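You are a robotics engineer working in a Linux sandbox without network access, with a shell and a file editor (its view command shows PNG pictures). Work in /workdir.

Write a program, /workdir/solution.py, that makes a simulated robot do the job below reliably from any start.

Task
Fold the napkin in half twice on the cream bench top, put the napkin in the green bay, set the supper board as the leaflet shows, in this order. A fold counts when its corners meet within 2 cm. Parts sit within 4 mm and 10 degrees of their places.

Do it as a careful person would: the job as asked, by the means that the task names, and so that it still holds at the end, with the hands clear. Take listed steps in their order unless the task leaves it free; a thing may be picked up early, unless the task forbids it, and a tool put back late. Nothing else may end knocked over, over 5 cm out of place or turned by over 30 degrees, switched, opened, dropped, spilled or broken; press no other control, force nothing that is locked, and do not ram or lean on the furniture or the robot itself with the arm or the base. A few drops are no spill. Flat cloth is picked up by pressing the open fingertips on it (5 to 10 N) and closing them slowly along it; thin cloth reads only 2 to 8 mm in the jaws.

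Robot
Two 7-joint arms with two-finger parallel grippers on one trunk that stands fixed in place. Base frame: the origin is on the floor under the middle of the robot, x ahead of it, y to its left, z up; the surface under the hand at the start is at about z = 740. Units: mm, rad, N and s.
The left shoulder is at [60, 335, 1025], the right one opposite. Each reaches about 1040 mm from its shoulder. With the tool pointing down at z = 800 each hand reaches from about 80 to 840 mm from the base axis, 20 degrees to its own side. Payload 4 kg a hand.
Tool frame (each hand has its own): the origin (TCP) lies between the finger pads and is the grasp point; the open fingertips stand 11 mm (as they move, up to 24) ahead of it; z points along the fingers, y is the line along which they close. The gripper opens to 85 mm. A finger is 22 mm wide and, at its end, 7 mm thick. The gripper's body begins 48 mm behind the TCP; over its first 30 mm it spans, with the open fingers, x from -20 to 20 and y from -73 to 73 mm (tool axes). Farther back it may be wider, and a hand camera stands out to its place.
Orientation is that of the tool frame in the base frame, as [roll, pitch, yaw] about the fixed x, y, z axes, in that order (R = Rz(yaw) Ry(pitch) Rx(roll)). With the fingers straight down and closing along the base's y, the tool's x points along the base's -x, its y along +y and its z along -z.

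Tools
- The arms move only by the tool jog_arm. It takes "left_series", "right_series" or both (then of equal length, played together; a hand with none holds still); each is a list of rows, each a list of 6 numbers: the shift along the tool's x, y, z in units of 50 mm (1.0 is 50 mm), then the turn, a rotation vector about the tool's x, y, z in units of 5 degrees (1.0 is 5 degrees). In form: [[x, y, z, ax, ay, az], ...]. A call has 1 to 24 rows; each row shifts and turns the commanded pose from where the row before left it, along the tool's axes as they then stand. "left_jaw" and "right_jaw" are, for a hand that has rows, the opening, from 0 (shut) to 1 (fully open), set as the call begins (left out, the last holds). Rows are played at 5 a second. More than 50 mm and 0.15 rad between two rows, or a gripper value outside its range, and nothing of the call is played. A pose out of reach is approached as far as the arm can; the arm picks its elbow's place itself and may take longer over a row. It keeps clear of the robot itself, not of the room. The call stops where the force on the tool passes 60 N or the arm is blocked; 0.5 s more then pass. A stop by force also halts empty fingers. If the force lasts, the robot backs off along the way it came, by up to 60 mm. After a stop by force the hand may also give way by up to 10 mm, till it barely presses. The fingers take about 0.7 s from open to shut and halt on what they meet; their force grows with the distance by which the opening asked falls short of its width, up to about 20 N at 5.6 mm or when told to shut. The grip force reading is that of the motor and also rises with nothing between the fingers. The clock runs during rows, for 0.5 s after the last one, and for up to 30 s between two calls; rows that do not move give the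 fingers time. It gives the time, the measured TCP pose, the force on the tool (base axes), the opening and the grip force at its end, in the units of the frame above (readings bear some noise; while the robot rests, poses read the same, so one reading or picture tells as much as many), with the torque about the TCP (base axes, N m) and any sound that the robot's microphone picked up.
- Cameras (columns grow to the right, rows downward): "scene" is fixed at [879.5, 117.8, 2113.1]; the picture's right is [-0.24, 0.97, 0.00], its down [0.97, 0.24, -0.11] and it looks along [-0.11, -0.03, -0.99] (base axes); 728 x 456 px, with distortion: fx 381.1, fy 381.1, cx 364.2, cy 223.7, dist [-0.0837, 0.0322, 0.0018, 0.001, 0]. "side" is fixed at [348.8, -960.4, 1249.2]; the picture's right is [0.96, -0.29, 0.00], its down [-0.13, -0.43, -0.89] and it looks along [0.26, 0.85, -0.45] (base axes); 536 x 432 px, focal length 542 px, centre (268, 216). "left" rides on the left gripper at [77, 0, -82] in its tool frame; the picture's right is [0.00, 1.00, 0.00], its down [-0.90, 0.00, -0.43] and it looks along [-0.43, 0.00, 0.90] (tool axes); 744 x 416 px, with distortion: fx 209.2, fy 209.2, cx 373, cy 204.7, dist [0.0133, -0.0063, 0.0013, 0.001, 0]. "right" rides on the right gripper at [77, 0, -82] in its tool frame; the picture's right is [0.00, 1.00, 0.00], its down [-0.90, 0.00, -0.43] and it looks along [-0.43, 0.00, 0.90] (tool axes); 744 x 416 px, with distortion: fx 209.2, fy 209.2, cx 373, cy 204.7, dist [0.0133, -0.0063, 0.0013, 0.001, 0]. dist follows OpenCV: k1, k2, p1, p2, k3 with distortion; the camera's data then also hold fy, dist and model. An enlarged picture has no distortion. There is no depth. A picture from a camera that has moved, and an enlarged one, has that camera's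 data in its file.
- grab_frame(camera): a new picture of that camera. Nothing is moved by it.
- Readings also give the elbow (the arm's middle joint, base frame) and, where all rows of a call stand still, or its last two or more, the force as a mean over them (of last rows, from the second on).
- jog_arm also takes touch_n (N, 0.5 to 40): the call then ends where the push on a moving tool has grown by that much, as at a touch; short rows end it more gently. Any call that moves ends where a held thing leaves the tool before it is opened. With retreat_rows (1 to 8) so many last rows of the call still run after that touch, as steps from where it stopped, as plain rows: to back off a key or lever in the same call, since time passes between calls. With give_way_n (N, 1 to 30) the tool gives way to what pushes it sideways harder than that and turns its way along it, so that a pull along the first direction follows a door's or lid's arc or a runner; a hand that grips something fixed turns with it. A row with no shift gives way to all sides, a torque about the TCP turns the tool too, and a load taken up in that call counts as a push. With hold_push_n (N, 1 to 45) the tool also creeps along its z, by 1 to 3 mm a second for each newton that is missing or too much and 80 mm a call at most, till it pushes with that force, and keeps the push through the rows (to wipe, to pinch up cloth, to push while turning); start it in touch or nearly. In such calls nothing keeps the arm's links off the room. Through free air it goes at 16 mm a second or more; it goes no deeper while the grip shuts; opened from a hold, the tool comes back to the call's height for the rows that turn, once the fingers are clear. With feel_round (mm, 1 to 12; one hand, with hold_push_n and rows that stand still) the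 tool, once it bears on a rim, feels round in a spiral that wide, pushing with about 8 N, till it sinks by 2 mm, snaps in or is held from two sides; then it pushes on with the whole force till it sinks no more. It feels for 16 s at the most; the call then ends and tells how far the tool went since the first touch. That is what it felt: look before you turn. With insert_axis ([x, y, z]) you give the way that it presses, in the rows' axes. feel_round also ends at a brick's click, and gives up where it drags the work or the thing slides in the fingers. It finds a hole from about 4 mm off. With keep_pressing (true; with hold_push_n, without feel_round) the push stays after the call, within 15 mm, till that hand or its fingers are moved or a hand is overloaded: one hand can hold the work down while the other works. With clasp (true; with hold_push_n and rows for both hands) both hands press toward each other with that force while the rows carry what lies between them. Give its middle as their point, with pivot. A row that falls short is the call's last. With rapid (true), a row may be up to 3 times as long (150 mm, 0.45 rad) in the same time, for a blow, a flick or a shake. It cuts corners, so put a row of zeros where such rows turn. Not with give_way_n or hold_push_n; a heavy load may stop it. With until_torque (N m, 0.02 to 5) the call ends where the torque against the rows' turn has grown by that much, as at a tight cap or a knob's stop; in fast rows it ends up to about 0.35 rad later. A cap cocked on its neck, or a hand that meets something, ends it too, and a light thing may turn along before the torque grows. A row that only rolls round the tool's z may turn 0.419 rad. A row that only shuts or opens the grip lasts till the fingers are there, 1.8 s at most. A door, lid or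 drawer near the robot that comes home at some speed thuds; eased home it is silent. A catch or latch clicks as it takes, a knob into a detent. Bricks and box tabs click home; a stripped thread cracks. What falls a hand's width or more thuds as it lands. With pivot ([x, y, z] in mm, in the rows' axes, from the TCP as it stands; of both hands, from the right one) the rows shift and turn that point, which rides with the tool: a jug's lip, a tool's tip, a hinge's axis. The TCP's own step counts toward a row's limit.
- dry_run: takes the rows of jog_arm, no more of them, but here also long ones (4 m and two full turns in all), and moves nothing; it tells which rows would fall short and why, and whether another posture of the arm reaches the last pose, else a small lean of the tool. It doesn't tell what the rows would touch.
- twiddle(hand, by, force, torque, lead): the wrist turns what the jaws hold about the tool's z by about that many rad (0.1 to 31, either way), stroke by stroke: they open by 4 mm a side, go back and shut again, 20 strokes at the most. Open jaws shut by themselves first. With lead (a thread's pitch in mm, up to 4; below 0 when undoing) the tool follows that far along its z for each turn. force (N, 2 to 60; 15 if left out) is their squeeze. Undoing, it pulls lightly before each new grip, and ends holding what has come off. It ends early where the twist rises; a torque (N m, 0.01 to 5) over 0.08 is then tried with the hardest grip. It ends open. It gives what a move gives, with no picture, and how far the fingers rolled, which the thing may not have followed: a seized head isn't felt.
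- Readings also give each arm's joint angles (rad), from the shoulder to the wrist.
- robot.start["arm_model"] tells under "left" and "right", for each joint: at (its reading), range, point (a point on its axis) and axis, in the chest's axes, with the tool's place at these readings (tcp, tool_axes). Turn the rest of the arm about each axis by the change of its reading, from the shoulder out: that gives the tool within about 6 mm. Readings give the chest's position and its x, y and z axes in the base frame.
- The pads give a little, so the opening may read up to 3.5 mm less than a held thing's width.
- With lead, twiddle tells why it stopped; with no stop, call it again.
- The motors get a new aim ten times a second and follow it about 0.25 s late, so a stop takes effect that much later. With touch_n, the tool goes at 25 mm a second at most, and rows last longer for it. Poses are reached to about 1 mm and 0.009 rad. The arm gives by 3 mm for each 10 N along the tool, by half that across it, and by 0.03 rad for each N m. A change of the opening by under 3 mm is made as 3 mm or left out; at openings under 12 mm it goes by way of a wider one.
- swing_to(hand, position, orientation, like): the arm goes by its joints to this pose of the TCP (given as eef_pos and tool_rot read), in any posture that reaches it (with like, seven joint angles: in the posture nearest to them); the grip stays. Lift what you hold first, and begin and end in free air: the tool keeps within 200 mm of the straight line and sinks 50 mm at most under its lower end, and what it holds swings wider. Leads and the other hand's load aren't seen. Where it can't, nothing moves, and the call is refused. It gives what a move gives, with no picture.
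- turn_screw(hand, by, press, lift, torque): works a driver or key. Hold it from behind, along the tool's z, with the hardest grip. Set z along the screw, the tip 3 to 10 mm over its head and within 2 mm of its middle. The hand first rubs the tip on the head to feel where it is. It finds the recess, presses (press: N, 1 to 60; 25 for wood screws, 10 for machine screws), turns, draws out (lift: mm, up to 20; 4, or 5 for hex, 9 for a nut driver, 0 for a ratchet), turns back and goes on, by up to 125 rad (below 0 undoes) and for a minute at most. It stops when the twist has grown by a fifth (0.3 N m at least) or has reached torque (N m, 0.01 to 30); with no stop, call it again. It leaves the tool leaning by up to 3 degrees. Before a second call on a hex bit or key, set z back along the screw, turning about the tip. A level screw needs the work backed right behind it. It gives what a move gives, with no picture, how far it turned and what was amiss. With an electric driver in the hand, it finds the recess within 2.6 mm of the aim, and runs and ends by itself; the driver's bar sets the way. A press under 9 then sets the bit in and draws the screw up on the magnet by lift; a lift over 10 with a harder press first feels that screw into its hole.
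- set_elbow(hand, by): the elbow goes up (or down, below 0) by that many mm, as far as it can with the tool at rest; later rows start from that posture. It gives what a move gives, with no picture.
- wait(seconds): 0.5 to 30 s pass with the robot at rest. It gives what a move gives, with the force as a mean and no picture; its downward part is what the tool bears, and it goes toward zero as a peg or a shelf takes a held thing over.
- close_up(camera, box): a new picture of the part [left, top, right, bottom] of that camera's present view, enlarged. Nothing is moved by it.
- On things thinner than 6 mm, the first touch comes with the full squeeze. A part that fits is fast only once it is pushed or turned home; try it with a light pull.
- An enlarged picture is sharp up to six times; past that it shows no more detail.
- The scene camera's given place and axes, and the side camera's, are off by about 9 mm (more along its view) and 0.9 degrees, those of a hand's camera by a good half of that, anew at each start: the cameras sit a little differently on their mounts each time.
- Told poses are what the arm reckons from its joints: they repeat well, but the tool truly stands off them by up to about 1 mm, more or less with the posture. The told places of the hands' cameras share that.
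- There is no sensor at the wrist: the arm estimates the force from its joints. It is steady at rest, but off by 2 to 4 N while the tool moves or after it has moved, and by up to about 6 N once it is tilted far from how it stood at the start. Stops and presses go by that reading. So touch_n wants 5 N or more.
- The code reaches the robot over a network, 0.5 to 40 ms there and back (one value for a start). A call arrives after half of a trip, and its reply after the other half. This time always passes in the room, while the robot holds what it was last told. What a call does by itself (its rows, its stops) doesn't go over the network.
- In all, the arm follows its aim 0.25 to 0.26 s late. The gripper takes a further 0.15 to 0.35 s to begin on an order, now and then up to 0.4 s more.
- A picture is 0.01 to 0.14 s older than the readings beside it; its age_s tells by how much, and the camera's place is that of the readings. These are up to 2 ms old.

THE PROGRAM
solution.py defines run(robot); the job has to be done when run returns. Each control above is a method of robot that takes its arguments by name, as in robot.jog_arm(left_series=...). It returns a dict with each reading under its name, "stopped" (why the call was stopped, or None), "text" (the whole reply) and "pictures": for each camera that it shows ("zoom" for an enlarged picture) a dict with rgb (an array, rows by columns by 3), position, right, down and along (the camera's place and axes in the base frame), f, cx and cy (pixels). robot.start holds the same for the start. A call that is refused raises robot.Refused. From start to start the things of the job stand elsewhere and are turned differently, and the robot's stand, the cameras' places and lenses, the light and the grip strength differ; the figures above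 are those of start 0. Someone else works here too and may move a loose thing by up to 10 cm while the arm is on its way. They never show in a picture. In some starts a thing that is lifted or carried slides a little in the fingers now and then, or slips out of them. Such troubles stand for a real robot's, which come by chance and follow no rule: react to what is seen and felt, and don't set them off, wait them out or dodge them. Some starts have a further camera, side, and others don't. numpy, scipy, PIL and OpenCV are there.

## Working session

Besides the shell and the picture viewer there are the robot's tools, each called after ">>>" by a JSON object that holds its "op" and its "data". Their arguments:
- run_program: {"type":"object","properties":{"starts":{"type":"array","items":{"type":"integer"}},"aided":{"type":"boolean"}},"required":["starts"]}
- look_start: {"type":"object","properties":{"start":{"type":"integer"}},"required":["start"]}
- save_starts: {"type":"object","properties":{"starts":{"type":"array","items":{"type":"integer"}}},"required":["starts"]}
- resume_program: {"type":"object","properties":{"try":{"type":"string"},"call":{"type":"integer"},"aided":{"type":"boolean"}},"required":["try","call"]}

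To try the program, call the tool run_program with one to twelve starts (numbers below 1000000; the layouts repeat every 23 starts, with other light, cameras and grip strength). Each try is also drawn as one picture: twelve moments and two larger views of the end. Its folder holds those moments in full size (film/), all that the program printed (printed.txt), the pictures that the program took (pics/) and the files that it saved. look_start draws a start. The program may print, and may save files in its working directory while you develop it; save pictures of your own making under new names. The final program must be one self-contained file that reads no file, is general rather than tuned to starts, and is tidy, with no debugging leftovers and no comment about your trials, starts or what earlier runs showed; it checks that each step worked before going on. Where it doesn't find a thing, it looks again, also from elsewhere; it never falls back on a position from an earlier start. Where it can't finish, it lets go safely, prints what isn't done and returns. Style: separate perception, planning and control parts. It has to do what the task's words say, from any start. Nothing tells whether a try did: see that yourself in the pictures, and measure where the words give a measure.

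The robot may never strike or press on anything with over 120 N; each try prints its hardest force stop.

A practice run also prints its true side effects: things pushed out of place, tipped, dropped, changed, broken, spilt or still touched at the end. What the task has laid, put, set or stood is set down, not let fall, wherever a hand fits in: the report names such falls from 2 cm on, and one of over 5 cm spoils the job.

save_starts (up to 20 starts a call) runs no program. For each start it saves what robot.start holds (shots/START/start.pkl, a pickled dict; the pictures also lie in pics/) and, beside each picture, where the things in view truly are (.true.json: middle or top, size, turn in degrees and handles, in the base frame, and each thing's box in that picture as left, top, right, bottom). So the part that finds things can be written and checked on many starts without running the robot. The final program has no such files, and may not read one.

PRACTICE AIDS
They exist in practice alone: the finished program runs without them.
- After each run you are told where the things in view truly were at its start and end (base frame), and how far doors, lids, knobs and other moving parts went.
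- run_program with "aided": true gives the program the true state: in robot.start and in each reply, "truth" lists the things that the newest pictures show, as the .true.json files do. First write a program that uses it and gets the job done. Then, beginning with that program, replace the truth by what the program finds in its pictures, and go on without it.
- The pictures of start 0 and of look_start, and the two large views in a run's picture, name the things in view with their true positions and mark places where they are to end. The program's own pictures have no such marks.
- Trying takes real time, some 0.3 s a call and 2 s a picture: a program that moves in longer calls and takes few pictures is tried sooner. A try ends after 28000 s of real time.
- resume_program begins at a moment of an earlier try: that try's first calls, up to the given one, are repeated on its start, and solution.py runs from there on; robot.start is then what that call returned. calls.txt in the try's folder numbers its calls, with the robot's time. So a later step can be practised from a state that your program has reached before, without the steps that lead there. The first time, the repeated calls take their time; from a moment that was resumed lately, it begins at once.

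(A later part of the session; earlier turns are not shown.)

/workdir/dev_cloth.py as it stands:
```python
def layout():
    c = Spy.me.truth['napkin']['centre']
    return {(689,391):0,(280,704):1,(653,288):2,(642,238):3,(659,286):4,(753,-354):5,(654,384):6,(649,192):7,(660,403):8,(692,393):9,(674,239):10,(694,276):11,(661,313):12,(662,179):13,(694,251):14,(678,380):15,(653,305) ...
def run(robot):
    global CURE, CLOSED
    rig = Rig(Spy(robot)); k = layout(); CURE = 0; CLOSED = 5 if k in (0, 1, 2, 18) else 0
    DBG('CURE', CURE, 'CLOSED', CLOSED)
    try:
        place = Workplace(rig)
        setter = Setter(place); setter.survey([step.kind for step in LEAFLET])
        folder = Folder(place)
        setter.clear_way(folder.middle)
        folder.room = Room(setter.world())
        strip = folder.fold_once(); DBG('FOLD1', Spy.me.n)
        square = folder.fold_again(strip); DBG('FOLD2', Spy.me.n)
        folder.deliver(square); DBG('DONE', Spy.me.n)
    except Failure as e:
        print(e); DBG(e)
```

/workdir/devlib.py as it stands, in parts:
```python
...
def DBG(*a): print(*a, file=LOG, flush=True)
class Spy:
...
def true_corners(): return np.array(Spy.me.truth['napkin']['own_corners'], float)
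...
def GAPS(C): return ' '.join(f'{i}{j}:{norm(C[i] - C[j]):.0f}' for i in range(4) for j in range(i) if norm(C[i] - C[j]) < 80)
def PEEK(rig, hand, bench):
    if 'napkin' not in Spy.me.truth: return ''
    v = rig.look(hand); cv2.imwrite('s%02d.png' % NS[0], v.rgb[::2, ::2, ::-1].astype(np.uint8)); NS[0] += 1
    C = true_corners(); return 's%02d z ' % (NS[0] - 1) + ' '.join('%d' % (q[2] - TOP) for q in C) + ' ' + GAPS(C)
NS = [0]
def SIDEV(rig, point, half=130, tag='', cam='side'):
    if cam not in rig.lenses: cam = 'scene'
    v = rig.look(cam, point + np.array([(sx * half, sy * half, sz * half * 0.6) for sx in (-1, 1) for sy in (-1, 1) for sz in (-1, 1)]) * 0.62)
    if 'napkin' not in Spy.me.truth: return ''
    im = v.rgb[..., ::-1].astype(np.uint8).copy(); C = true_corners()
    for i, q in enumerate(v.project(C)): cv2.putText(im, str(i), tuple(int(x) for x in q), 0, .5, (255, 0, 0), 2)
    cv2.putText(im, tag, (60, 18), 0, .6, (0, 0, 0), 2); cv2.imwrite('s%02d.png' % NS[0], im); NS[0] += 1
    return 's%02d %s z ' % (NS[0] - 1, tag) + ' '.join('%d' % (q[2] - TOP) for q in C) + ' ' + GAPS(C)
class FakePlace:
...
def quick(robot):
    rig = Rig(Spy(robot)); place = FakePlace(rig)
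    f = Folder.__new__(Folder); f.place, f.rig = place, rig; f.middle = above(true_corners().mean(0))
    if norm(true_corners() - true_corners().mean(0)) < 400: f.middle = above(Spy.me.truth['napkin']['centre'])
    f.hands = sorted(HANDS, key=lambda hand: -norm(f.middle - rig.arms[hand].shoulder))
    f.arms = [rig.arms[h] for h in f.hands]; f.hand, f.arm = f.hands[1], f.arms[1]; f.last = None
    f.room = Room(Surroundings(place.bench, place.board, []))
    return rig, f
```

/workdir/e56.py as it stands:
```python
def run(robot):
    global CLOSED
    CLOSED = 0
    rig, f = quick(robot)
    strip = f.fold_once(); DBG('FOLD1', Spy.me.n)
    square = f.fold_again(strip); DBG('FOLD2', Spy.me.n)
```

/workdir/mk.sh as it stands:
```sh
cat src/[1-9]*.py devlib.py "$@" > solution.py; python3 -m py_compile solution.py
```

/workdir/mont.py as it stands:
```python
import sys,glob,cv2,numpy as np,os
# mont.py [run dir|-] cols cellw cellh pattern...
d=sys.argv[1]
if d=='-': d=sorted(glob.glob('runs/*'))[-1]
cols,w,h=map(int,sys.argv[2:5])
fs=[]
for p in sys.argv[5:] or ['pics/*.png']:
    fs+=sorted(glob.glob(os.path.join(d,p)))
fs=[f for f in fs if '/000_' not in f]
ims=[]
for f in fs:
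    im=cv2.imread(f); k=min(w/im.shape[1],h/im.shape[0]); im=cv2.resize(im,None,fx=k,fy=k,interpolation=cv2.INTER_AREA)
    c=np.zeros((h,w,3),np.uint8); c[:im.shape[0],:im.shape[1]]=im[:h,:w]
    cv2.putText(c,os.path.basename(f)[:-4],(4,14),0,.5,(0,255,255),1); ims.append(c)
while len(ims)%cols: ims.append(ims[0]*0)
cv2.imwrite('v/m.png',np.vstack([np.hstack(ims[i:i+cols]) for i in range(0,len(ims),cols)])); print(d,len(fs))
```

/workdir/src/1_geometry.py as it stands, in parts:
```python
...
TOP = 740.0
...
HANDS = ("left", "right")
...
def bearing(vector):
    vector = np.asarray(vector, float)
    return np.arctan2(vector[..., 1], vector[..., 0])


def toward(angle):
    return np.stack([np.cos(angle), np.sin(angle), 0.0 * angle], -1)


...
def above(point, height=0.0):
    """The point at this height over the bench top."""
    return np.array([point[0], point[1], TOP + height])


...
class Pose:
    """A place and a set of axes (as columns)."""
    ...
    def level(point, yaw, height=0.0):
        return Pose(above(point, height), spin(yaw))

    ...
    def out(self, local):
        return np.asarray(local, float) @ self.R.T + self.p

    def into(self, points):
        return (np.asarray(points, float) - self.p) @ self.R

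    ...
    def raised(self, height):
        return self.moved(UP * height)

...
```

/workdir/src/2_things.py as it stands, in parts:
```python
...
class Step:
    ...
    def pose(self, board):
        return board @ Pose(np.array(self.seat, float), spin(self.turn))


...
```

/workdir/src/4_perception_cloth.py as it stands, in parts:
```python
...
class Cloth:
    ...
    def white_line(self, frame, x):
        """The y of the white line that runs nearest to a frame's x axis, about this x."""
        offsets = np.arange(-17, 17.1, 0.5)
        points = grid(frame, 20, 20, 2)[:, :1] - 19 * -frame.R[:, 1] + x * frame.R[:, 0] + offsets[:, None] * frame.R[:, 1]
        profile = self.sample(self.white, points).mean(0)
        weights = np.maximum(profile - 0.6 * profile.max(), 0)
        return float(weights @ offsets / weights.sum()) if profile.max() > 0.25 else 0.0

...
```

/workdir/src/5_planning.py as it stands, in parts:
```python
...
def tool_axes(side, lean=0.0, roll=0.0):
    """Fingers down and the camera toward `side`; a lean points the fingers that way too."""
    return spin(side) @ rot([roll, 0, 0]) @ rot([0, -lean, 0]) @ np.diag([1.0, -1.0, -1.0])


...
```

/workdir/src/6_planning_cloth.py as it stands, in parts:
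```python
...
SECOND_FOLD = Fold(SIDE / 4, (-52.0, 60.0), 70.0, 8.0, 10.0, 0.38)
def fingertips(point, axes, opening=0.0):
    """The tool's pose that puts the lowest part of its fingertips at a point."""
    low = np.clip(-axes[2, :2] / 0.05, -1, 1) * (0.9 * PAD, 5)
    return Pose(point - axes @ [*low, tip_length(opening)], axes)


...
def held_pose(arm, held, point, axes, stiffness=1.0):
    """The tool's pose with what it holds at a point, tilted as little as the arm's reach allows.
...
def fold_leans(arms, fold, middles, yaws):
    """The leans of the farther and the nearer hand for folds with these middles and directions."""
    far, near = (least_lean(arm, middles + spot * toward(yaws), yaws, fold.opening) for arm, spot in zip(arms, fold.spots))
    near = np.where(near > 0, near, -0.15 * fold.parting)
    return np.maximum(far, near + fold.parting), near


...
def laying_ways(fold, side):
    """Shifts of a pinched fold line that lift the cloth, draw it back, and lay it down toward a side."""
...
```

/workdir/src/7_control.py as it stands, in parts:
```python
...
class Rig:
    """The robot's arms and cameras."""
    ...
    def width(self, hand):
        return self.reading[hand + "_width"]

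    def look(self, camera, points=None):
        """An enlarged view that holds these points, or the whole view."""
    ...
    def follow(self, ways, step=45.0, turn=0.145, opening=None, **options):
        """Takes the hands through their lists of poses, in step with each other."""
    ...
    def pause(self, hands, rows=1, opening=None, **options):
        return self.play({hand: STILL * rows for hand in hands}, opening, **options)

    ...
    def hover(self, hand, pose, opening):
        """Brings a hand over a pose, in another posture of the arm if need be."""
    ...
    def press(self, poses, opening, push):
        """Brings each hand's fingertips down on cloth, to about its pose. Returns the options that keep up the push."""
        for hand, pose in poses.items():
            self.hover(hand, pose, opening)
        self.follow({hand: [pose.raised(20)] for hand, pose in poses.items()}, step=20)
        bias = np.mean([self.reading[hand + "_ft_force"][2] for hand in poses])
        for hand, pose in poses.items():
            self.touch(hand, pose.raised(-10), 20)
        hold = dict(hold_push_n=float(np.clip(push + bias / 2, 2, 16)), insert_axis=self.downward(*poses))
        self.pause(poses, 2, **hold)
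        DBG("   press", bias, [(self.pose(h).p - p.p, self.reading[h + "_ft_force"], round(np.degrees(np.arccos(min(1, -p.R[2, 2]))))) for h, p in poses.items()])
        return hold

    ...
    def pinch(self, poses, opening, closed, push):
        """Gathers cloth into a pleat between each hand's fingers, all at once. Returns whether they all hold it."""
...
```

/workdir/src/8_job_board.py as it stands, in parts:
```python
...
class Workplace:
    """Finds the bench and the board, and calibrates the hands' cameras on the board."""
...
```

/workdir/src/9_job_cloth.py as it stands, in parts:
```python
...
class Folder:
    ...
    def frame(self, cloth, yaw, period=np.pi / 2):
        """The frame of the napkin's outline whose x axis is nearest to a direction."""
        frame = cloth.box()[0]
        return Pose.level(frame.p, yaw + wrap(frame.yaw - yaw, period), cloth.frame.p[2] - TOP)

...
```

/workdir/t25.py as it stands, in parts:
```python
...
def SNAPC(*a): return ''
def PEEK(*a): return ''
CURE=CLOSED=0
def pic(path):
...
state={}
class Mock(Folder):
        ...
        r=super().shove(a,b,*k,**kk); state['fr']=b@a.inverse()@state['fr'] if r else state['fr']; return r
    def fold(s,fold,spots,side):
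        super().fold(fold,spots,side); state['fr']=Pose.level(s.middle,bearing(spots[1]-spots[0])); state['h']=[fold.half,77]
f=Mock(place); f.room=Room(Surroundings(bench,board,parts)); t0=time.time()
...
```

```bash
cd /workdir && python3 - <<'EOF'
s=open('t25.py').read()
s=s.replace("""    def fold(s,fold,spots,side):
        super().fold(fold,spots,side); state['fr']=Pose.level(s.middle,bearing(spots[1]-spots[0]))""","""    def fold(s,fold,frame,*k):
        super().fold(fold,frame,*k); state['fr']=Pose.level(s.middle,frame.yaw)""").replace("def PEEK(*a): return ''","def PEEK(*a): return ''\nSIDEV=PEEK")
open('t25.py','w').write(s)
s=open('devlib.py').read()
s=s.replace("    rig = Rig(Spy(robot)); place = FakePlace(rig)\n","""    rig = Rig(Spy(robot)); key = round(float(rig.lenses['left'].f), 1), round(float(rig.lenses['scene'].f), 1)
    if key in CAL:
        place = FakePlace(rig)
        for c in rig.mounts: rig.mounts[c], rig.tints[c] = (np.array(x) for x in CAL[key][c])
    else:
        place = Workplace(rig); DBG('CAL[%r] = %r' % (key, {c: (rig.mounts[c].round(4).tolist(), rig.tints[c].round(3).tolist()) for c in rig.mounts}))
""")
s+="CAL = {}\n"
open('devlib.py','w').write(s)
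EOF
sh mk.sh dev_cloth.py; python3 t25.py 050_start18 0 5 | tail -22 | cut -c1-170; sh mk.sh e56.py
```

```text
  at [0, 0] [2.1, 2.1] [[-3.0, -0.0], [0.0, 0.0]] 
  at [0, 0] [2.1, 2.1] [[-22.0, 2.0], [-11.0, -0.0]] 
  at [0, 0] [2.1, 2.1] [[0.0, 0.0], [0.0, 0.0]] 
  berth [-173.8  244.7] 25 shift 0 turn 33 [18.5 -3.3] 0.17
   press 0.0 [(array([0., 0., 8.]), [0.0, 0.0, 0.0], 0)]
  spots [3. 3.] slack 0.0
   press 0.0 [(array([-0.,  0., -1.]), [0.0, 0.0, 0.0], 19), (array([ 0., -0.,  2.]), [0.0, 0.0, 0.0], 3)]
   closing [2.1, 2.1] [2.1, 2.1] 0.0
  pinch [('right', 2.1, 0.0), ('left', 2.1, 0.1)]
  at [0, 0] [2.1, 2.1] [[0.0, 0.0], [0.0, 0.0]] 
  at [0, 0] [2.1, 2.1] [[1.0, 0.0], [0.0, 0.0]] 
  at [0, 0] [2.1, 2.1] [[0.0, 0.0], [-3.0, 1.0]] 
  delivery right [-110.  215.    0.] [-158. -114.   22.] -115
   press 0.0 [(array([ 0.,  0., -1.]), [0.0, 0.0, 0.0], 0)]
   !! stretch left 747 [-110.  215.  250.]
   press 0.0 [(array([ 0.,  0., -7.]), [0.0, 0.0, 0.0], 13)]
   closing [2.1] [2.1] 0.0
  pinch [('right', 2.1, 0.0)]
   
   2.1 
  in bay [-201.5 -201.5] 20
mock done 7
```

>>> {"op": "resume_program", "data": {"try": "051_start0", "call": 120, "aided": true}}

```text
start 0: the program ran to its end; ended at 412 s after 111 calls; force stops 0; side effects: none; picture: runs/056_start0/film.png
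truly, at the start (base frame, mm): napkin middle [689.0, 391.0, 754.0], its own corners [[719.0, 417.0, 740.0], [767.0, 352.0, 741.0], [667.0, 270.0, 744.0], [620.0, 516.0, 741.0]], 35% lying open; cream bench top top [840.0, 130.0, 740.0], turned -90.0 degrees; green bay top [730.0, 60.0, 752.0], turned -90.0 degrees; milk bottle middle [681.0, -400.0, 786.0], turned -165.0 degrees; candle holder middle [556.0, 103.0, 757.0], turned 154.0 degrees; clementine middle [570.0, 15.0, 760.0], turned -110.0 degrees; mince pie middle [563.0, -109.0, 751.0], turned -1.0 degrees; mince pie middle [565.0, -211.0, 751.0], turned -168.0 degrees; candle middle [641.0, -319.0, 766.0], turned 61.0 degrees; candle ring middle [579.0, 197.0, 744.0], turned -71.0 degrees; carrot middle [768.0, -303.0, 749.0], turned 20.0 degrees; candle rest middle [555.0, -290.0, 748.0], turned -90.0 degrees; supper board middle [730.0, -40.0, 753.0], turned -90.0 degrees
truly, at the end (base frame, mm): napkin middle [639.0, 334.0, 747.0], its own corners [[699.0, 437.0, 741.0], [598.0, 352.0, 742.0], [607.0, 440.0, 741.0], [682.0, 433.0, 746.0]], 33% lying open; cream bench top top [840.0, 130.0, 740.0], turned -90.0 degrees; green bay top [730.0, 60.0, 752.0], turned -90.0 degrees; milk bottle middle [681.0, -400.0, 786.0], turned -165.0 degrees; candle holder middle [556.0, 103.0, 757.0], turned 154.0 degrees; clementine middle [570.0, 15.0, 760.0], turned -110.0 degrees; mince pie middle [563.0, -109.0, 751.0], turned -1.0 degrees; mince pie middle [565.0, -211.0, 751.0], turned -168.0 degrees; candle middle [641.0, -319.0, 766.0], turned 61.0 degrees; candle ring middle [579.0, 197.0, 744.0], turned -71.0 degrees; carrot middle [768.0, -303.0, 749.0], turned 20.0 degrees
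```

```bash
cd /workdir; cut -c1-250 runs/056_start0/log.txt; python3 mont.py runs/056_start0 4 440 355 's*.png' 'o0[1-9].png'
```

```text
CAL[(209.2, 381.1)] = {'scene': ([0.0, 0.0, 0.0, 0.0, 0.0, 0.0], [-0.046, -0.002]), 'left': ([3.3044, -3.0781, 1.4102, 1.0903, -0.341, 0.9611], [-0.028, 0.013]), 'right': ([3.2907, 4.0438, 1.1519, 1.1622, -1.0307, 0.5878], [-0.032, 0.01]), 'side': ([
o00 t265 n30 0.93  box 300 302 | -95,60,2 -369,200,-2 -237,476,7 41,339,5 
  corners TTT- [93. 93. 84. 84.] [10.  4.  6. 11.]
  berth [-165.9  271.5] 64 shift 0 turn 0 [24.4 -0. ] -0.14
  slide 3
   press 0.8 [(array([0.9, 0.2, 1.7]), [-2.5, 0.5, 5.5], 0)]
o01 t281 n39 0.93  box 301 302 | -102,71,2 -371,216,-10 -237,490,8 39,348,5 
  corners TTT- [101.  92.  84.  87.] [14.  5.  6. 11.]
  berth [-167.8  283.4] 63 shift 0 turn 0 [25.8 -0. ] -0.01
  slide 3
   press 0.2 [(array([ 0.6, -0.3,  1.8]), [-1.3, 0.1, 4.2], 0)]
o02 t296 n48 0.93  box 301 302 | -109,83,2 -373,234,-14 -234,505,9 38,356,5 
  corners -TT- [104.  93.  85.  89.] [20.  5.  3. 10.]
  berth [-173.9  295.6] 61 shift 0 turn 0 [27.2 -0. ] 0.31
SPREAD 48
  spots [-3.2  0.4] slack 16.257367598152086
   press -0.25 [(array([ 0.2,  1.2, -0.1]), [-2.9, -1.0, 4.8], 27), (array([ 0.2, -0. , -0.8]), [-0.1, 1.0, 6.1], 0)]
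   closing [2.8, 2.3] [2.8, 2.3] 320.7
  pinch [('right', 2.3, 3.9), ('left', 2.3, 1.9)]
  at [1, 2] [2.3, 2.3] [[-4.0, 1.0], [-7.0, 0.0]] s00  z 37 35 19 16 10:19 32:24
  at [1, 1] [2.3, 2.3] [[-17.0, 3.0], [-25.0, 2.0]] s01  z 38 32 19 17 10:19 32:30
  at [1, 1] [2.3, 2.3] [[0.0, 0.0], [0.0, 0.0]] s02  z 4 1 4 7 10:6 32:10
o03 t346 n74 0.47  box 148 309 | -205,122,4 -205,128,1 -54,403,4 -50,395,7 10:7 32:9
FOLD1 74
  berth [-194.   214.1] 34 shift 84 turn 63 [28.6 -3.3] 0.42
   press 0.2 [(array([ 0.1,  0.1, -2.9]), [-1.0, -0.6, 3.4], 0)]
o04 t361 n83 0.46  box 148 306 | -48,118,4 -52,121,1 -216,386,3 -207,386,8 10:5 32:10
  spots [4.3 1.6] slack 0.0
   press -0.55 [(array([ 3.4,  2.8, -4.8]), [-2.7, 0.0, 6.2], 30), (array([ 0.1, -0. , -6.8]), [-0.1, 1.5, 6.6], 3)]
   closing [8.7, 9.7] [8.7, 9.7] 383.1
  pinch [('right', 8.5, 19.8), ('left', 9.7, 19.7)]
  at [8, 3] [8.1, 9.7] [[4.0, 1.0], [0.0, 0.0]] s03  z 14 3 1 27 20:78 30:19 32:71
  at [0, 1] [8.1, 9.7] [[20.0, 3.0], [0.0, 0.0]] s04  z 16 3 1 29 20:55 30:20 32:56
  at [1, 1] [8.1, 9.7] [[0.0, 0.0], [0.0, 0.0]] s05  z 1 2 1 6 30:17 32:76
o05 t411 n111 0.30  box 170 191 | -144,297,1 -245,212,2 -236,300,1 -161,293,6 30:18 32:75
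FOLD2 111
runs/056_start0 11
```

View /workdir/v/m.png

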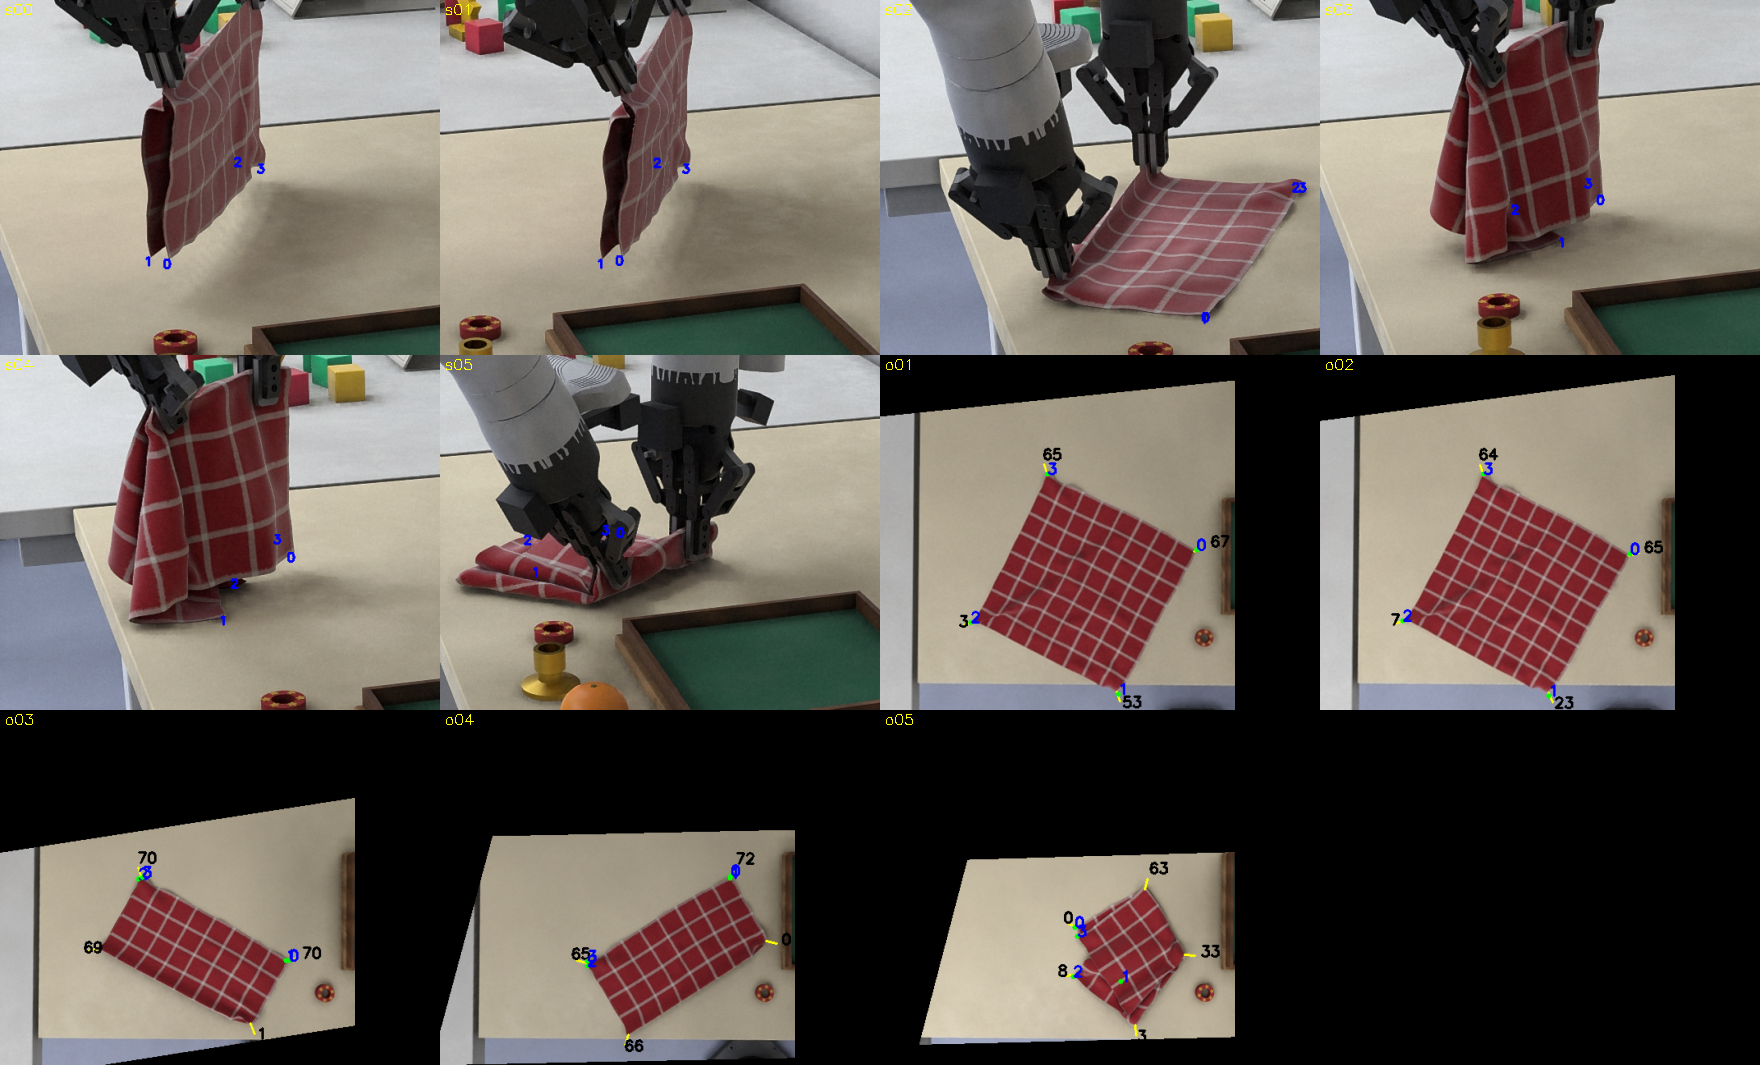

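```bash
cd /workdir && grep '^CAL' runs/056_start0/log.txt >> devlib.py
cat > e57.py <<'EOF'
def strip_frame(f):
    C = true_corners(); cloth = f.look(5, (420, 540))
    return f.frame(cloth, bearing(C.mean(0) - cloth.middle), np.pi / 2)
def run(robot):
    rig, f = quick(robot); frame = strip_frame(f); fold = SECOND_FOLD
    side = np.sign(frame.into(f.place.board.p)[1])
    spots = [above(frame.out([x, f.cloth.white_line(frame, x) - 3 * side, 0])) for x in SPOTS]; yaw = bearing(spots[1] - spots[0])
    leans = fold_leans(f.arms, fold, frame.p, np.array(yaw)); DBG(np.degrees(leans), np.degrees(yaw), frame.into(spots)[:, 1])
    pinches = [fingertips(above(spot), tool_axes(yaw, float(lean))) for spot, lean in zip(spots, leans)]
    P = dict(zip(f.hands, pinches)); far, near = f.hands; S = above(frame.p, 20)
    def W(): return [(rig.width(h), rig.reading[h + '_grasp_force']) for h in f.hands]
    if MODE == 'A':
        hold = rig.press(P, 70, 10)
        rig.pause(P, 2, **hold, **{far + '_jaw': CLOSE / 85}); DBG(W(), SIDEV(rig, S, 200, 'far'), PEEK(rig, near, None))
        rig.pause(P, 2, **hold, **{near + '_jaw': CLOSE / 85}); DBG(W(), SIDEV(rig, S, 200, 'near'))
    else:
        rig.hover(far, P[far], 70); rig.hover(near, P[near], NEAR)
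        rig.pinch({far: P[far]}, 70, CLOSE, 10); DBG(W(), SIDEV(rig, S, 200, 'far'), PEEK(rig, near, None))
        rig.pinch({near: P[near]}, NEAR, CLOSE, 5); DBG(W(), SIDEV(rig, S, 200, 'near'))
    for shifts, step in zip(laying_ways(fold, side * toward(yaw + np.pi / 2)), (25, 20, 16)):
        ways = {hand: [held_pose(arm, pinch.into(spot), spot + shift, pinch.R, 4) for shift in shifts] for hand, arm, spot, pinch in zip(f.hands, f.arms, spots, pinches)}
        rig.follow(ways, step=step); rig.pause(HANDS, 2)
        if step != 20: DBG(W(), SIDEV(rig, above(frame.p + shifts[-1], 70 if step > 20 else 20), 220))
    rig.pause(HANDS, 4, 22)
    rig.follow({hand: [rig.pose(hand).raised(70)] for hand in HANDS}, step=14)
    f.look(8, (340, 480)); DBG(frame.into(true_corners()).round().tolist(), side)
EOF
(cat e57.py; echo "MODE='A'; CLOSE=0; SPOTS=(-55,55)") > ex.py; sh mk.sh ex.py
```

```text
(no output)
```

>>> {"op": "resume_program", "data": {"try": "056_start0", "call": 83, "aided": true}}

```text
start 0: the program crashed; ended at 166 s after 10 calls; force stops 0; side effects: napkin is still touched; picture: runs/057_start0/film.png
truly, at the start (base frame, mm): napkin middle [689.0, 391.0, 754.0], its own corners [[719.0, 417.0, 740.0], [767.0, 352.0, 741.0], [667.0, 270.0, 744.0], [620.0, 516.0, 741.0]], 35% lying open; cream bench top top [840.0, 130.0, 740.0], turned -90.0 degrees; green bay top [730.0, 60.0, 752.0], turned -90.0 degrees; milk bottle middle [681.0, -400.0, 786.0], turned -165.0 degrees; candle holder middle [556.0, 103.0, 757.0], turned 154.0 degrees; clementine middle [570.0, 15.0, 760.0], turned -110.0 degrees; mince pie middle [563.0, -109.0, 751.0], turned -1.0 degrees; mince pie middle [565.0, -211.0, 751.0], turned -168.0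 degrees; candle middle [641.0, -319.0, 766.0], turned 61.0 degrees; candle ring middle [579.0, 197.0, 744.0], turned -71.0 degrees; carrot middle [768.0, -303.0, 749.0], turned 20.0 degrees; candle rest middle [555.0, -290.0, 748.0], turned -90.0 degrees; supper board middle [730.0, -40.0, 753.0], turned -90.0 degrees
truly, at the end (base frame, mm): napkin middle [347.0, -606.0, 895.0], its own corners [[327.0, -558.0, 811.0], [332.0, -581.0, 1115.0], [353.0, -537.0, 829.0], [420.0, -616.0, 698.0]], 14% lying open; cream bench top top [840.0, 130.0, 740.0], turned -90.0 degrees; green bay top [730.0, 60.0, 752.0], turned -90.0 degrees; milk bottle middle [681.0, -400.0, 786.0], turned -165.0 degrees; candle holder middle [556.0, 103.0, 757.0], turned 154.0 degrees; clementine middle [570.0, 15.0, 760.0], turned -110.0 degrees; mince pie middle [563.0, -109.0, 751.0], turned -1.0 degrees; mince pie middle [565.0, -211.0, 751.0], turned -168.0 degrees; candle middle [641.0, -319.0, 766.0], turned 61.0 degrees; candle ring middle [579.0, 197.0, 744.0], turned -71.0 degrees; carrot middle [768.0, -303.0, 749.0], turned 20.0 degrees
Traceback (most recent call last):
  File "solution.py", line 2195, in run
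    rig, f = quick(robot); frame = strip_frame(f); fold = SECOND_FOLD
                                   ~~~~~~~~~~~^^^
  File "solution.py", line 2192, in strip_frame
    C = true_corners(); cloth = f.look(5, (420, 540))
                                ~~~~~~^^^^^^^^^^^^^^^
  File "solution.py", line 1935, in look
    cloth = Cloth(view, Pose.level(self.middle, self.place.bench.yaw, height), 380)
  File "solution.py", line 700, in __init__
    raise Failure("the napkin does not show")
<run_path>.Failure: the napkin does not show
```

```bash
cd /workdir && (cat e57.py; echo "MODE='B'; CLOSE=0; SPOTS=(-55,55); NEAR=46") > ex.py; sh mk.sh ex.py
```

```text
(no output)
```

>>> {"op": "resume_program", "data": {"try": "056_start0", "call": 83, "aided": true}}

```text
start 0: the program crashed; ended at 166 s after 10 calls; force stops 0; side effects: napkin is still touched; picture: runs/058_start0/film.png
truly, at the start (base frame, mm): napkin middle [689.0, 391.0, 754.0], its own corners [[719.0, 417.0, 740.0], [767.0, 352.0, 741.0], [667.0, 270.0, 744.0], [620.0, 516.0, 741.0]], 35% lying open; cream bench top top [840.0, 130.0, 740.0], turned -90.0 degrees; green bay top [730.0, 60.0, 752.0], turned -90.0 degrees; milk bottle middle [681.0, -400.0, 786.0], turned -165.0 degrees; candle holder middle [556.0, 103.0, 757.0], turned 154.0 degrees; clementine middle [570.0, 15.0, 760.0], turned -110.0 degrees; mince pie middle [563.0, -109.0, 751.0], turned -1.0 degrees; mince pie middle [565.0, -211.0, 751.0], turned -168.0 degrees; candle middle [641.0, -319.0, 766.0], turned 61.0 degrees; candle ring middle [579.0, 197.0, 744.0], turned -71.0 degrees; carrot middle [768.0, -303.0, 749.0], turned 20.0 degrees; candle rest middle [555.0, -290.0, 748.0], turned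 -90.0 degrees; supper board middle [730.0, -40.0, 753.0], turned -90.0 degrees
truly, at the end (base frame, mm): napkin middle [346.0, -604.0, 895.0], its own corners [[322.0, -562.0, 811.0], [332.0, -580.0, 1114.0], [354.0, -541.0, 826.0], [416.0, -598.0, 697.0]], 13% lying open; cream bench top top [840.0, 130.0, 740.0], turned -90.0 degrees; green bay top [730.0, 60.0, 752.0], turned -90.0 degrees; milk bottle middle [681.0, -400.0, 786.0], turned -165.0 degrees; candle holder middle [556.0, 103.0, 757.0], turned 154.0 degrees; clementine middle [570.0, 15.0, 760.0], turned -110.0 degrees; mince pie middle [563.0, -109.0, 751.0], turned -1.0 degrees; mince pie middle [565.0, -211.0, 751.0], turned -168.0 degrees; candle middle [641.0, -319.0, 766.0], turned 61.0 degrees; candle ring middle [579.0, 197.0, 744.0], turned -71.0 degrees; carrot middle [768.0, -303.0, 749.0], turned 20.0 degrees
Traceback (most recent call last):
  File "solution.py", line 2195, in run
    rig, f = quick(robot); frame = strip_frame(f); fold = SECOND_FOLD
                                   ~~~~~~~~~~~^^^
  File "solution.py", line 2192, in strip_frame
    C = true_corners(); cloth = f.look(5, (420, 540))
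                                ~~~~~~^^^^^^^^^^^^^^^
  File "solution.py", line 1935, in look
    cloth = Cloth(view, Pose.level(self.middle, self.place.bench.yaw, height), 380)
  File "solution.py", line 700, in __init__
    raise Failure("the napkin does not show")
<run_path>.Failure: the napkin does not show
```

```bash
cd /workdir; for r in 057 058; do cut -c1-200 runs/${r}_start0/log.txt | grep -v "closing\|press"; done; python3 mont.py runs 6 330 266 '057*/s*.png' '057*/o01.png' '058*/s*.png' '058*/o01.png'
```

```text
Traceback (most recent call last):
  File "/workdir/mont.py", line 16, in <module>
    cv2.imwrite('v/m.png',np.vstack([np.hstack(ims[i:i+cols]) for i in range(0,len(ims),cols)])); print(d,len(fs))
                          ~~~~~~~~~^^^^^^^^^^^^^^^^^^^^^^^^^^^^^^^^^^^^^^^^^^^^^^^^^^^^^^^^^^^^
    return _nx.concatenate(arrs, 0, dtype=dtype, casting=casting)
           ~~~~~~~~~~~~~~~^^^^^^^^^^^^^^^^^^^^^^^^^^^^^^^^^^^^^^^
ValueError: need at least one array to concatenate
```

```bash
cd /workdir && sed -n 200,206p runs/056_start0/calls.txt | tr '\n' ';'; (cat e57.py; echo "MODE='A'; CLOSE=0; SPOTS=(-55,55)") > ex.py; sh mk.sh ex.py
```

```text
200 358.4 s jog_arm;201 360.6 s jog_arm;202 361.3 s jog_arm;203 361.3 s close_up;204 367.4 s jog_arm;205 368.6 s jog_arm;206 370.7 s jog_arm;
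```

>>> {"op": "resume_program", "data": {"try": "056_start0", "call": 203, "aided": true}}

```text
start 0: the program ran to its end; ended at 416 s after 37 calls; force stops 0; side effects: none; picture: runs/059_start0/film.png
truly, at the start (base frame, mm): napkin middle [689.0, 391.0, 754.0], its own corners [[719.0, 417.0, 740.0], [767.0, 352.0, 741.0], [667.0, 270.0, 744.0], [620.0, 516.0, 741.0]], 35% lying open; cream bench top top [840.0, 130.0, 740.0], turned -90.0 degrees; green bay top [730.0, 60.0, 752.0], turned -90.0 degrees; milk bottle middle [681.0, -400.0, 786.0], turned -165.0 degrees; candle holder middle [556.0, 103.0, 757.0], turned 154.0 degrees; clementine middle [570.0, 15.0, 760.0], turned -110.0 degrees; mince pie middle [563.0, -109.0, 751.0], turned -1.0 degrees; mince pie middle [565.0, -211.0, 751.0], turned -168.0 degrees; candle middle [641.0, -319.0, 766.0], turned 61.0 degrees; candle ring middle [579.0, 197.0, 744.0], turned -71.0 degrees; carrot middle [768.0, -303.0, 749.0], turned 20.0 degrees; candle rest middle [555.0, -290.0, 748.0], turned -90.0 degrees; supper board middle [730.0, -40.0, 753.0], turned -90.0 degrees
truly, at the end (base frame, mm): napkin middle [665.0, 330.0, 745.0], its own corners [[702.0, 429.0, 741.0], [677.0, 433.0, 741.0], [672.0, 436.0, 747.0], [689.0, 429.0, 749.0]], 26% lying open; cream bench top top [840.0, 130.0, 740.0], turned -90.0 degrees; green bay top [730.0, 60.0, 752.0], turned -90.0 degrees; milk bottle middle [681.0, -400.0, 786.0], turned -165.0 degrees; candle holder middle [556.0, 103.0, 757.0], turned 154.0 degrees; clementine middle [570.0, 15.0, 760.0], turned -110.0 degrees; mince pie middle [563.0, -109.0, 751.0], turned -1.0 degrees; mince pie middle [565.0, -211.0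, 751.0], turned -168.0 degrees; candle middle [641.0, -319.0, 766.0], turned 61.0 degrees; candle ring middle [579.0, 197.0, 744.0], turned -71.0 degrees; carrot middle [768.0, -303.0, 749.0], turned 20.0 degrees
```

```bash
cd /workdir; cut -c1-200 runs/059_start0/log.txt | grep -v "closing\|press"; (cat e57.py; echo "MODE='B'; CLOSE=0; SPOTS=(-55,55); NEAR=46") > ex.py; sh mk.sh ex.py
```

```text
o00 t362 n8 0.46  box 148 306 | -45,129,4 -49,131,1 -214,396,3 -205,396,8 10:5 32:10
[30.1 -3.3] 30.86581768171047 [4.5 1.6]
[(3.7, 19.3), (71.3, 3.8)] s00 far z 4 1 3 8 10:5 32:10 s01 z 4 1 3 8 10:5 32:10
[(3.7, 19.6), (9.2, 19.9)] s02 near z 4 1 3 7 10:5 32:13
[(2.8, 20.1), (3.2, 19.6)] s03  z 12 4 5 27 10:15 20:39 21:27 30:55 31:47 32:26
[(2.8, 19.6), (3.2, 19.7)] s04  z 1 1 7 9 10:25 20:31 21:8 30:14 31:16 32:19
o01 t416 n37 0.25  box 154 157 | -138,299,1 -163,303,1 -168,306,7 -151,299,9 10:25 20:31 21:8 30:15 31:15 32:18
[[85.0, 33.0, -4.0], [66.0, 50.0, -4.0], [63.0, 55.0, 2.0], [74.0, 40.0, 4.0]] -1.0
```

>>> {"op": "resume_program", "data": {"try": "056_start0", "call": 203, "aided": true}}

```text
start 0: the program ran to its end; ended at 419 s after 45 calls; force stops 0; side effects: none; picture: runs/060_start0/film.png
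truly, at the start (base frame, mm): napkin middle [689.0, 391.0, 754.0], its own corners [[719.0, 417.0, 740.0], [767.0, 352.0, 741.0], [667.0, 270.0, 744.0], [620.0, 516.0, 741.0]], 35% lying open; cream bench top top [840.0, 130.0, 740.0], turned -90.0 degrees; green bay top [730.0, 60.0, 752.0], turned -90.0 degrees; milk bottle middle [681.0, -400.0, 786.0], turned -165.0 degrees; candle holder middle [556.0, 103.0, 757.0], turned 154.0 degrees; clementine middle [570.0, 15.0, 760.0], turned -110.0 degrees; mince pie middle [563.0, -109.0, 751.0], turned -1.0 degrees; mince pie middle [565.0, -211.0, 751.0], turned -168.0 degrees; candle middle [641.0, -319.0, 766.0], turned 61.0 degrees; candle ring middle [579.0, 197.0, 744.0], turned -71.0 degrees; carrot middle [768.0, -303.0, 749.0], turned 20.0 degrees; candle rest middle [555.0, -290.0, 748.0], turned -90.0 degrees; supper board middle [730.0, -40.0, 753.0], turned -90.0 degrees
truly, at the end (base frame, mm): napkin middle [642.0, 337.0, 745.0], its own corners [[680.0, 439.0, 741.0], [617.0, 399.0, 741.0], [595.0, 436.0, 751.0], [666.0, 438.0, 745.0]], 30% lying open; cream bench top top [840.0, 130.0, 740.0], turned -90.0 degrees; green bay top [730.0, 60.0, 752.0], turned -90.0 degrees; milk bottle middle [681.0, -400.0, 786.0], turned -165.0 degrees; candle holder middle [556.0, 103.0, 757.0], turned 154.0 degrees; clementine middle [570.0, 15.0, 760.0], turned -110.0 degrees; mince pie middle [563.0, -109.0, 751.0], turned -1.0 degrees; mince pie middle [565.0, -211.0, 751.0], turned -168.0 degrees; candle middle [641.0, -319.0, 766.0], turned 61.0 degrees; candle ring middle [579.0, 197.0, 744.0], turned -71.0 degrees; carrot middle [768.0, -303.0, 749.0], turned 20.0 degrees
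```

```bash
cd /workdir; cut -c1-200 runs/060_start0/log.txt | grep -v "closing\|press"; python3 mont.py runs 6 330 266 '059*/s*.png' '059*/o01.png' '060*/s*.png' '060*/o01.png'
```

```text
o00 t362 n8 0.46  box 148 306 | -45,129,4 -49,131,1 -214,396,3 -205,396,8 10:5 32:10
[30.1 -3.3] 30.887008358577848 [4.6 1.7]
  pinch [('right', 7.1, 16.6)]
[(7.1, 16.6), (46.0, 0.0)] s00 far z 3 1 4 7 10:5 32:10 s01 z 3 1 4 7 10:5 32:10
  pinch [('left', 8.5, 19.4)]
[(7.1, 16.0), (8.5, 19.4)] s02 near z 4 1 2 7 10:19 32:14
[(6.4, 14.5), (8.1, 19.0)] s03  z 5 1 1 12 10:55 20:67 21:72 30:23 31:60 32:48
[(6.4, 14.3), (8.5, 20.0)] s04  z 1 1 11 4 10:75 21:44 30:14 31:63 32:71
o01 t418 n45 0.28  box 161 173 | -160,309,1 -223,269,1 -245,306,11 -174,308,5 10:75 21:44 30:15 31:63 32:71
[[72.0, 54.0, -4.0], [-3.0, 54.0, -4.0], [-2.0, 97.0, 6.0], [59.0, 60.0, 0.0]] -1.0
runs 12
```

View /workdir/v/m.png

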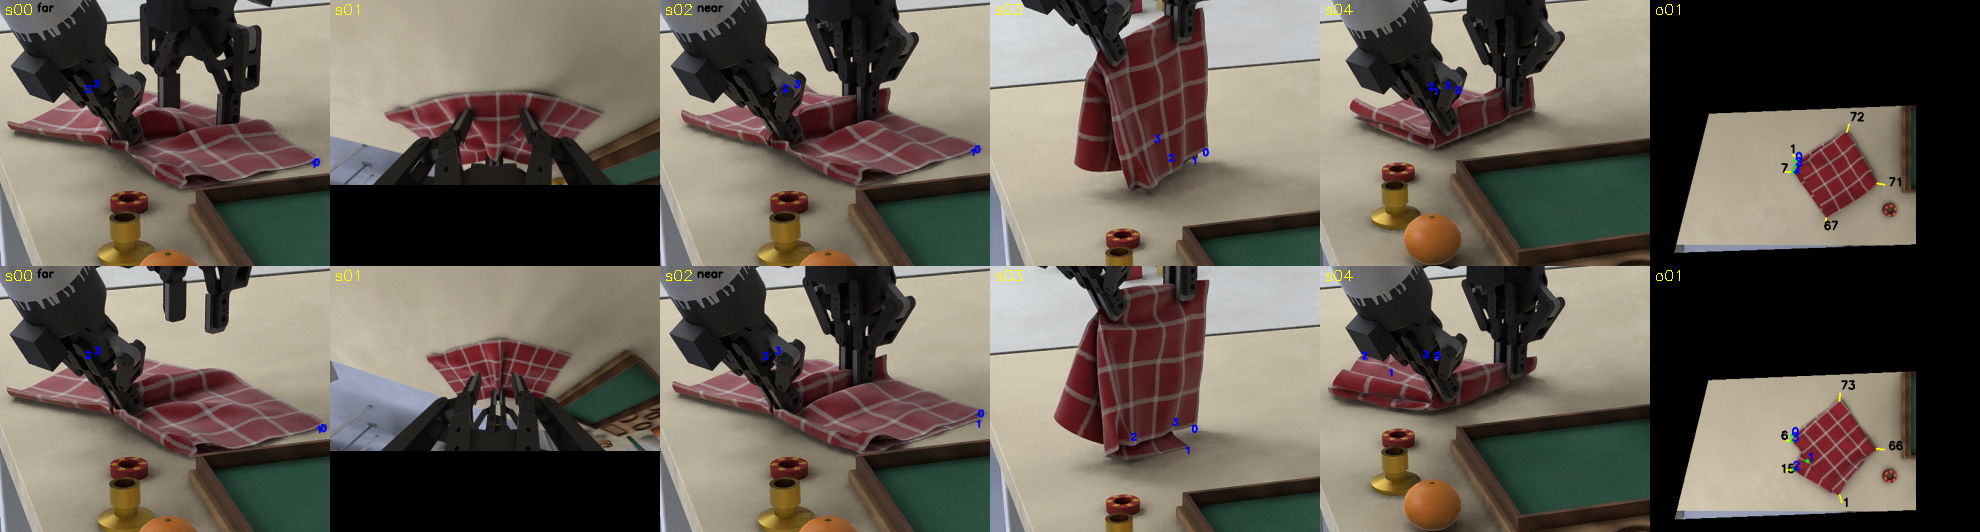

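```bash
cd /workdir && cat >> devlib.py <<'EOF'
def TIPV(rig, hand, tag='', half=50):
    v = rig.look(hand, rig.pose(hand).out(np.array([(x, y, 22) for x in (-10, 45) for y in (-half, half)])))
    im = v.rgb[..., ::-1].astype(np.uint8).copy(); C = true_corners()
    cv2.putText(im, tag, (90, 30), 0, 1, (0, 0, 0), 2); cv2.imwrite('s%02d.png' % NS[0], im); NS[0] += 1
    return 's%02d %s z ' % (NS[0] - 1, tag) + ' '.join('%d' % (q[2] - TOP) for q in C) + ' ' + GAPS(C)
EOF
sed -i 's/push + bias \/ 2, 2, 16/push + bias \/ 2, 2, 35/' src/7_control.py
cat > e57.py <<'EOF'
def strip_frame(f):
    C = true_corners(); cloth = f.look(5, (420, 540))
    return f.frame(cloth, bearing(C.mean(0) - cloth.middle), np.pi / 2)
def run(robot):
    rig, f = quick(robot); frame = strip_frame(f); fold = replace(SECOND_FOLD, opening=OPEN)
    side = np.sign(frame.into(f.place.board.p)[1])
    spots = [above(frame.out([x, f.cloth.white_line(frame, x) - BIAS * side, 0])) for x in SPOTS]; yaw = bearing(spots[1] - spots[0])
    leans = fold_leans(f.arms, fold, frame.p, np.array(yaw)); DBG(np.degrees(leans), np.degrees(yaw), frame.into(spots)[:, 1])
    pinches = [fingertips(above(spot), tool_axes(yaw, float(lean))) for spot, lean in zip(spots, leans)]
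    P = dict(zip(f.hands, pinches)); far, near = f.hands; S = above(frame.p, 20)
    def W(): return [(rig.width(h), rig.reading[h + '_grasp_force'], rig.reading[h + '_ft_force'][2]) for h in f.hands]
    hold = rig.press(P, OPEN, PUSH); rig.pause(P, 4, **hold)
    for a, b in STEPS:
        rig.pause(P, 2, **hold, **{far + '_jaw': a / 85, near + '_jaw': b / 85}); DBG(W(), TIPV(rig, near, '%d %d' % (a, b)))
    for h in (6, 30):
        rig.follow({k: [P[k].raised(h)] for k in P}, step=10); DBG(W(), TIPV(rig, near, 'up %d' % h))
    for shifts, step in zip(laying_ways(fold, side * toward(yaw + np.pi / 2)), (25, 20, 16)):
        ways = {hand: [held_pose(arm, pinch.into(spot), spot + shift, pinch.R, 4) for shift in shifts] for hand, arm, spot, pinch in zip(f.hands, f.arms, spots, pinches)}
        rig.follow(ways, step=step); rig.pause(HANDS, 2)
        if step == 25: DBG(W(), TIPV(rig, near, 'top'), SIDEV(rig, above(frame.p + shifts[-1], 70), 220)[:3])
    rig.pause(HANDS, 4, 22)
    rig.follow({hand: [rig.pose(hand).raised(70)] for hand in HANDS}, step=14)
    f.look(8, (340, 480)); DBG(frame.into(true_corners()).round().tolist(), side)
EOF
(cat e57.py; echo "OPEN=54; PUSH=22; BIAS=0; SPOTS=(-55,55); STEPS=((25,25),(0,0))") > ex.py; sh mk.sh ex.py
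```

```text
(no output)
```

>>> {"op": "resume_program", "data": {"try": "056_start0", "call": 203, "aided": true}}

```text
start 0: the program ran to its end; ended at 419 s after 41 calls; force stops 0; side effects: none; picture: runs/061_start0/film.png
truly, at the start (base frame, mm): napkin middle [689.0, 391.0, 754.0], its own corners [[719.0, 417.0, 740.0], [767.0, 352.0, 741.0], [667.0, 270.0, 744.0], [620.0, 516.0, 741.0]], 35% lying open; cream bench top top [840.0, 130.0, 740.0], turned -90.0 degrees; green bay top [730.0, 60.0, 752.0], turned -90.0 degrees; milk bottle middle [681.0, -400.0, 786.0], turned -165.0 degrees; candle holder middle [556.0, 103.0, 757.0], turned 154.0 degrees; clementine middle [570.0, 15.0, 760.0], turned -110.0 degrees; mince pie middle [563.0, -109.0, 751.0], turned -1.0 degrees; mince pie middle [565.0, -211.0, 751.0], turned -168.0 degrees; candle middle [641.0, -319.0, 766.0], turned 61.0 degrees; candle ring middle [579.0, 197.0, 744.0], turned -71.0 degrees; carrot middle [768.0, -303.0, 749.0], turned 20.0 degrees; candle rest middle [555.0, -290.0, 748.0], turned -90.0 degrees; supper board middle [730.0, -40.0, 753.0], turned -90.0 degrees
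truly, at the end (base frame, mm): napkin middle [665.0, 331.0, 745.0], its own corners [[691.0, 420.0, 741.0], [673.0, 426.0, 741.0], [692.0, 442.0, 741.0], [686.0, 438.0, 753.0]], 26% lying open; cream bench top top [840.0, 130.0, 740.0], turned -90.0 degrees; green bay top [730.0, 60.0, 752.0], turned -90.0 degrees; milk bottle middle [681.0, -400.0, 786.0], turned -165.0 degrees; candle holder middle [556.0, 103.0, 757.0], turned 154.0 degrees; clementine middle [570.0, 15.0, 760.0], turned -110.0 degrees; mince pie middle [563.0, -109.0, 751.0], turned -1.0 degrees; mince pie middle [565.0, -211.0, 751.0], turned -168.0 degrees; candle middle [641.0, -319.0, 766.0], turned 61.0 degrees; candle ring middle [579.0, 197.0, 744.0], turned -71.0 degrees; carrot middle [768.0, -303.0, 749.0], turned 20.0 degrees
```

```bash
cd /workdir; cut -c1-200 runs/061_start0/log.txt; python3 mont.py runs 4 480 270 '061*/s*.png' '061*/o01.png'
```

```text
o00 t362 n8 0.46  box 148 306 | -45,129,4 -49,131,1 -214,396,3 -205,396,8 10:5 32:10
[30.1 -3.3] 30.878484144196996 [ 1.6 -1.3]
   press 0.65 [(array([ 4.2,  2.5, -1.4]), [-4.4, -0.9, 10.7], 30), (array([ 1.2, -0.2, -3.1]), [-1.7, 1.9, 14.8], 3)]
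[(25.5, 2.6, 24.5), (24.4, 4.2, 23.6)] s00 25 25 z 3 1 1 6 10:5 32:10
[(3.9, 6.7, 21.8), (3.2, 19.5, 23.7)] s01 0 0 z 3 1 1 7 10:4 32:9
[(3.2, 4.5, 16.4), (3.2, 19.7, 18.4)] s02 up 6 z 4 1 1 7 10:5 32:9
[(3.2, 5.5, -0.8), (2.8, 19.3, -1.7)] s03 up 30 z 4 1 1 10 10:6 32:12
[(2.8, 4.7, -0.7), (2.8, 19.2, -0.9)] s04 top z 27 25 28 35 10:7 20:18 21:19 30:38 31:35 32:23 s05
o01 t419 n41 0.24  box 152 155 | -149,290,1 -167,296,1 -148,312,1 -154,308,13 10:19 20:22 21:25 30:22 31:21 32:14
[[71.0, 32.0, -4.0], [59.0, 46.0, -4.0], [83.0, 50.0, -4.0], [76.0, 50.0, 8.0]] -1.0
runs 7
```

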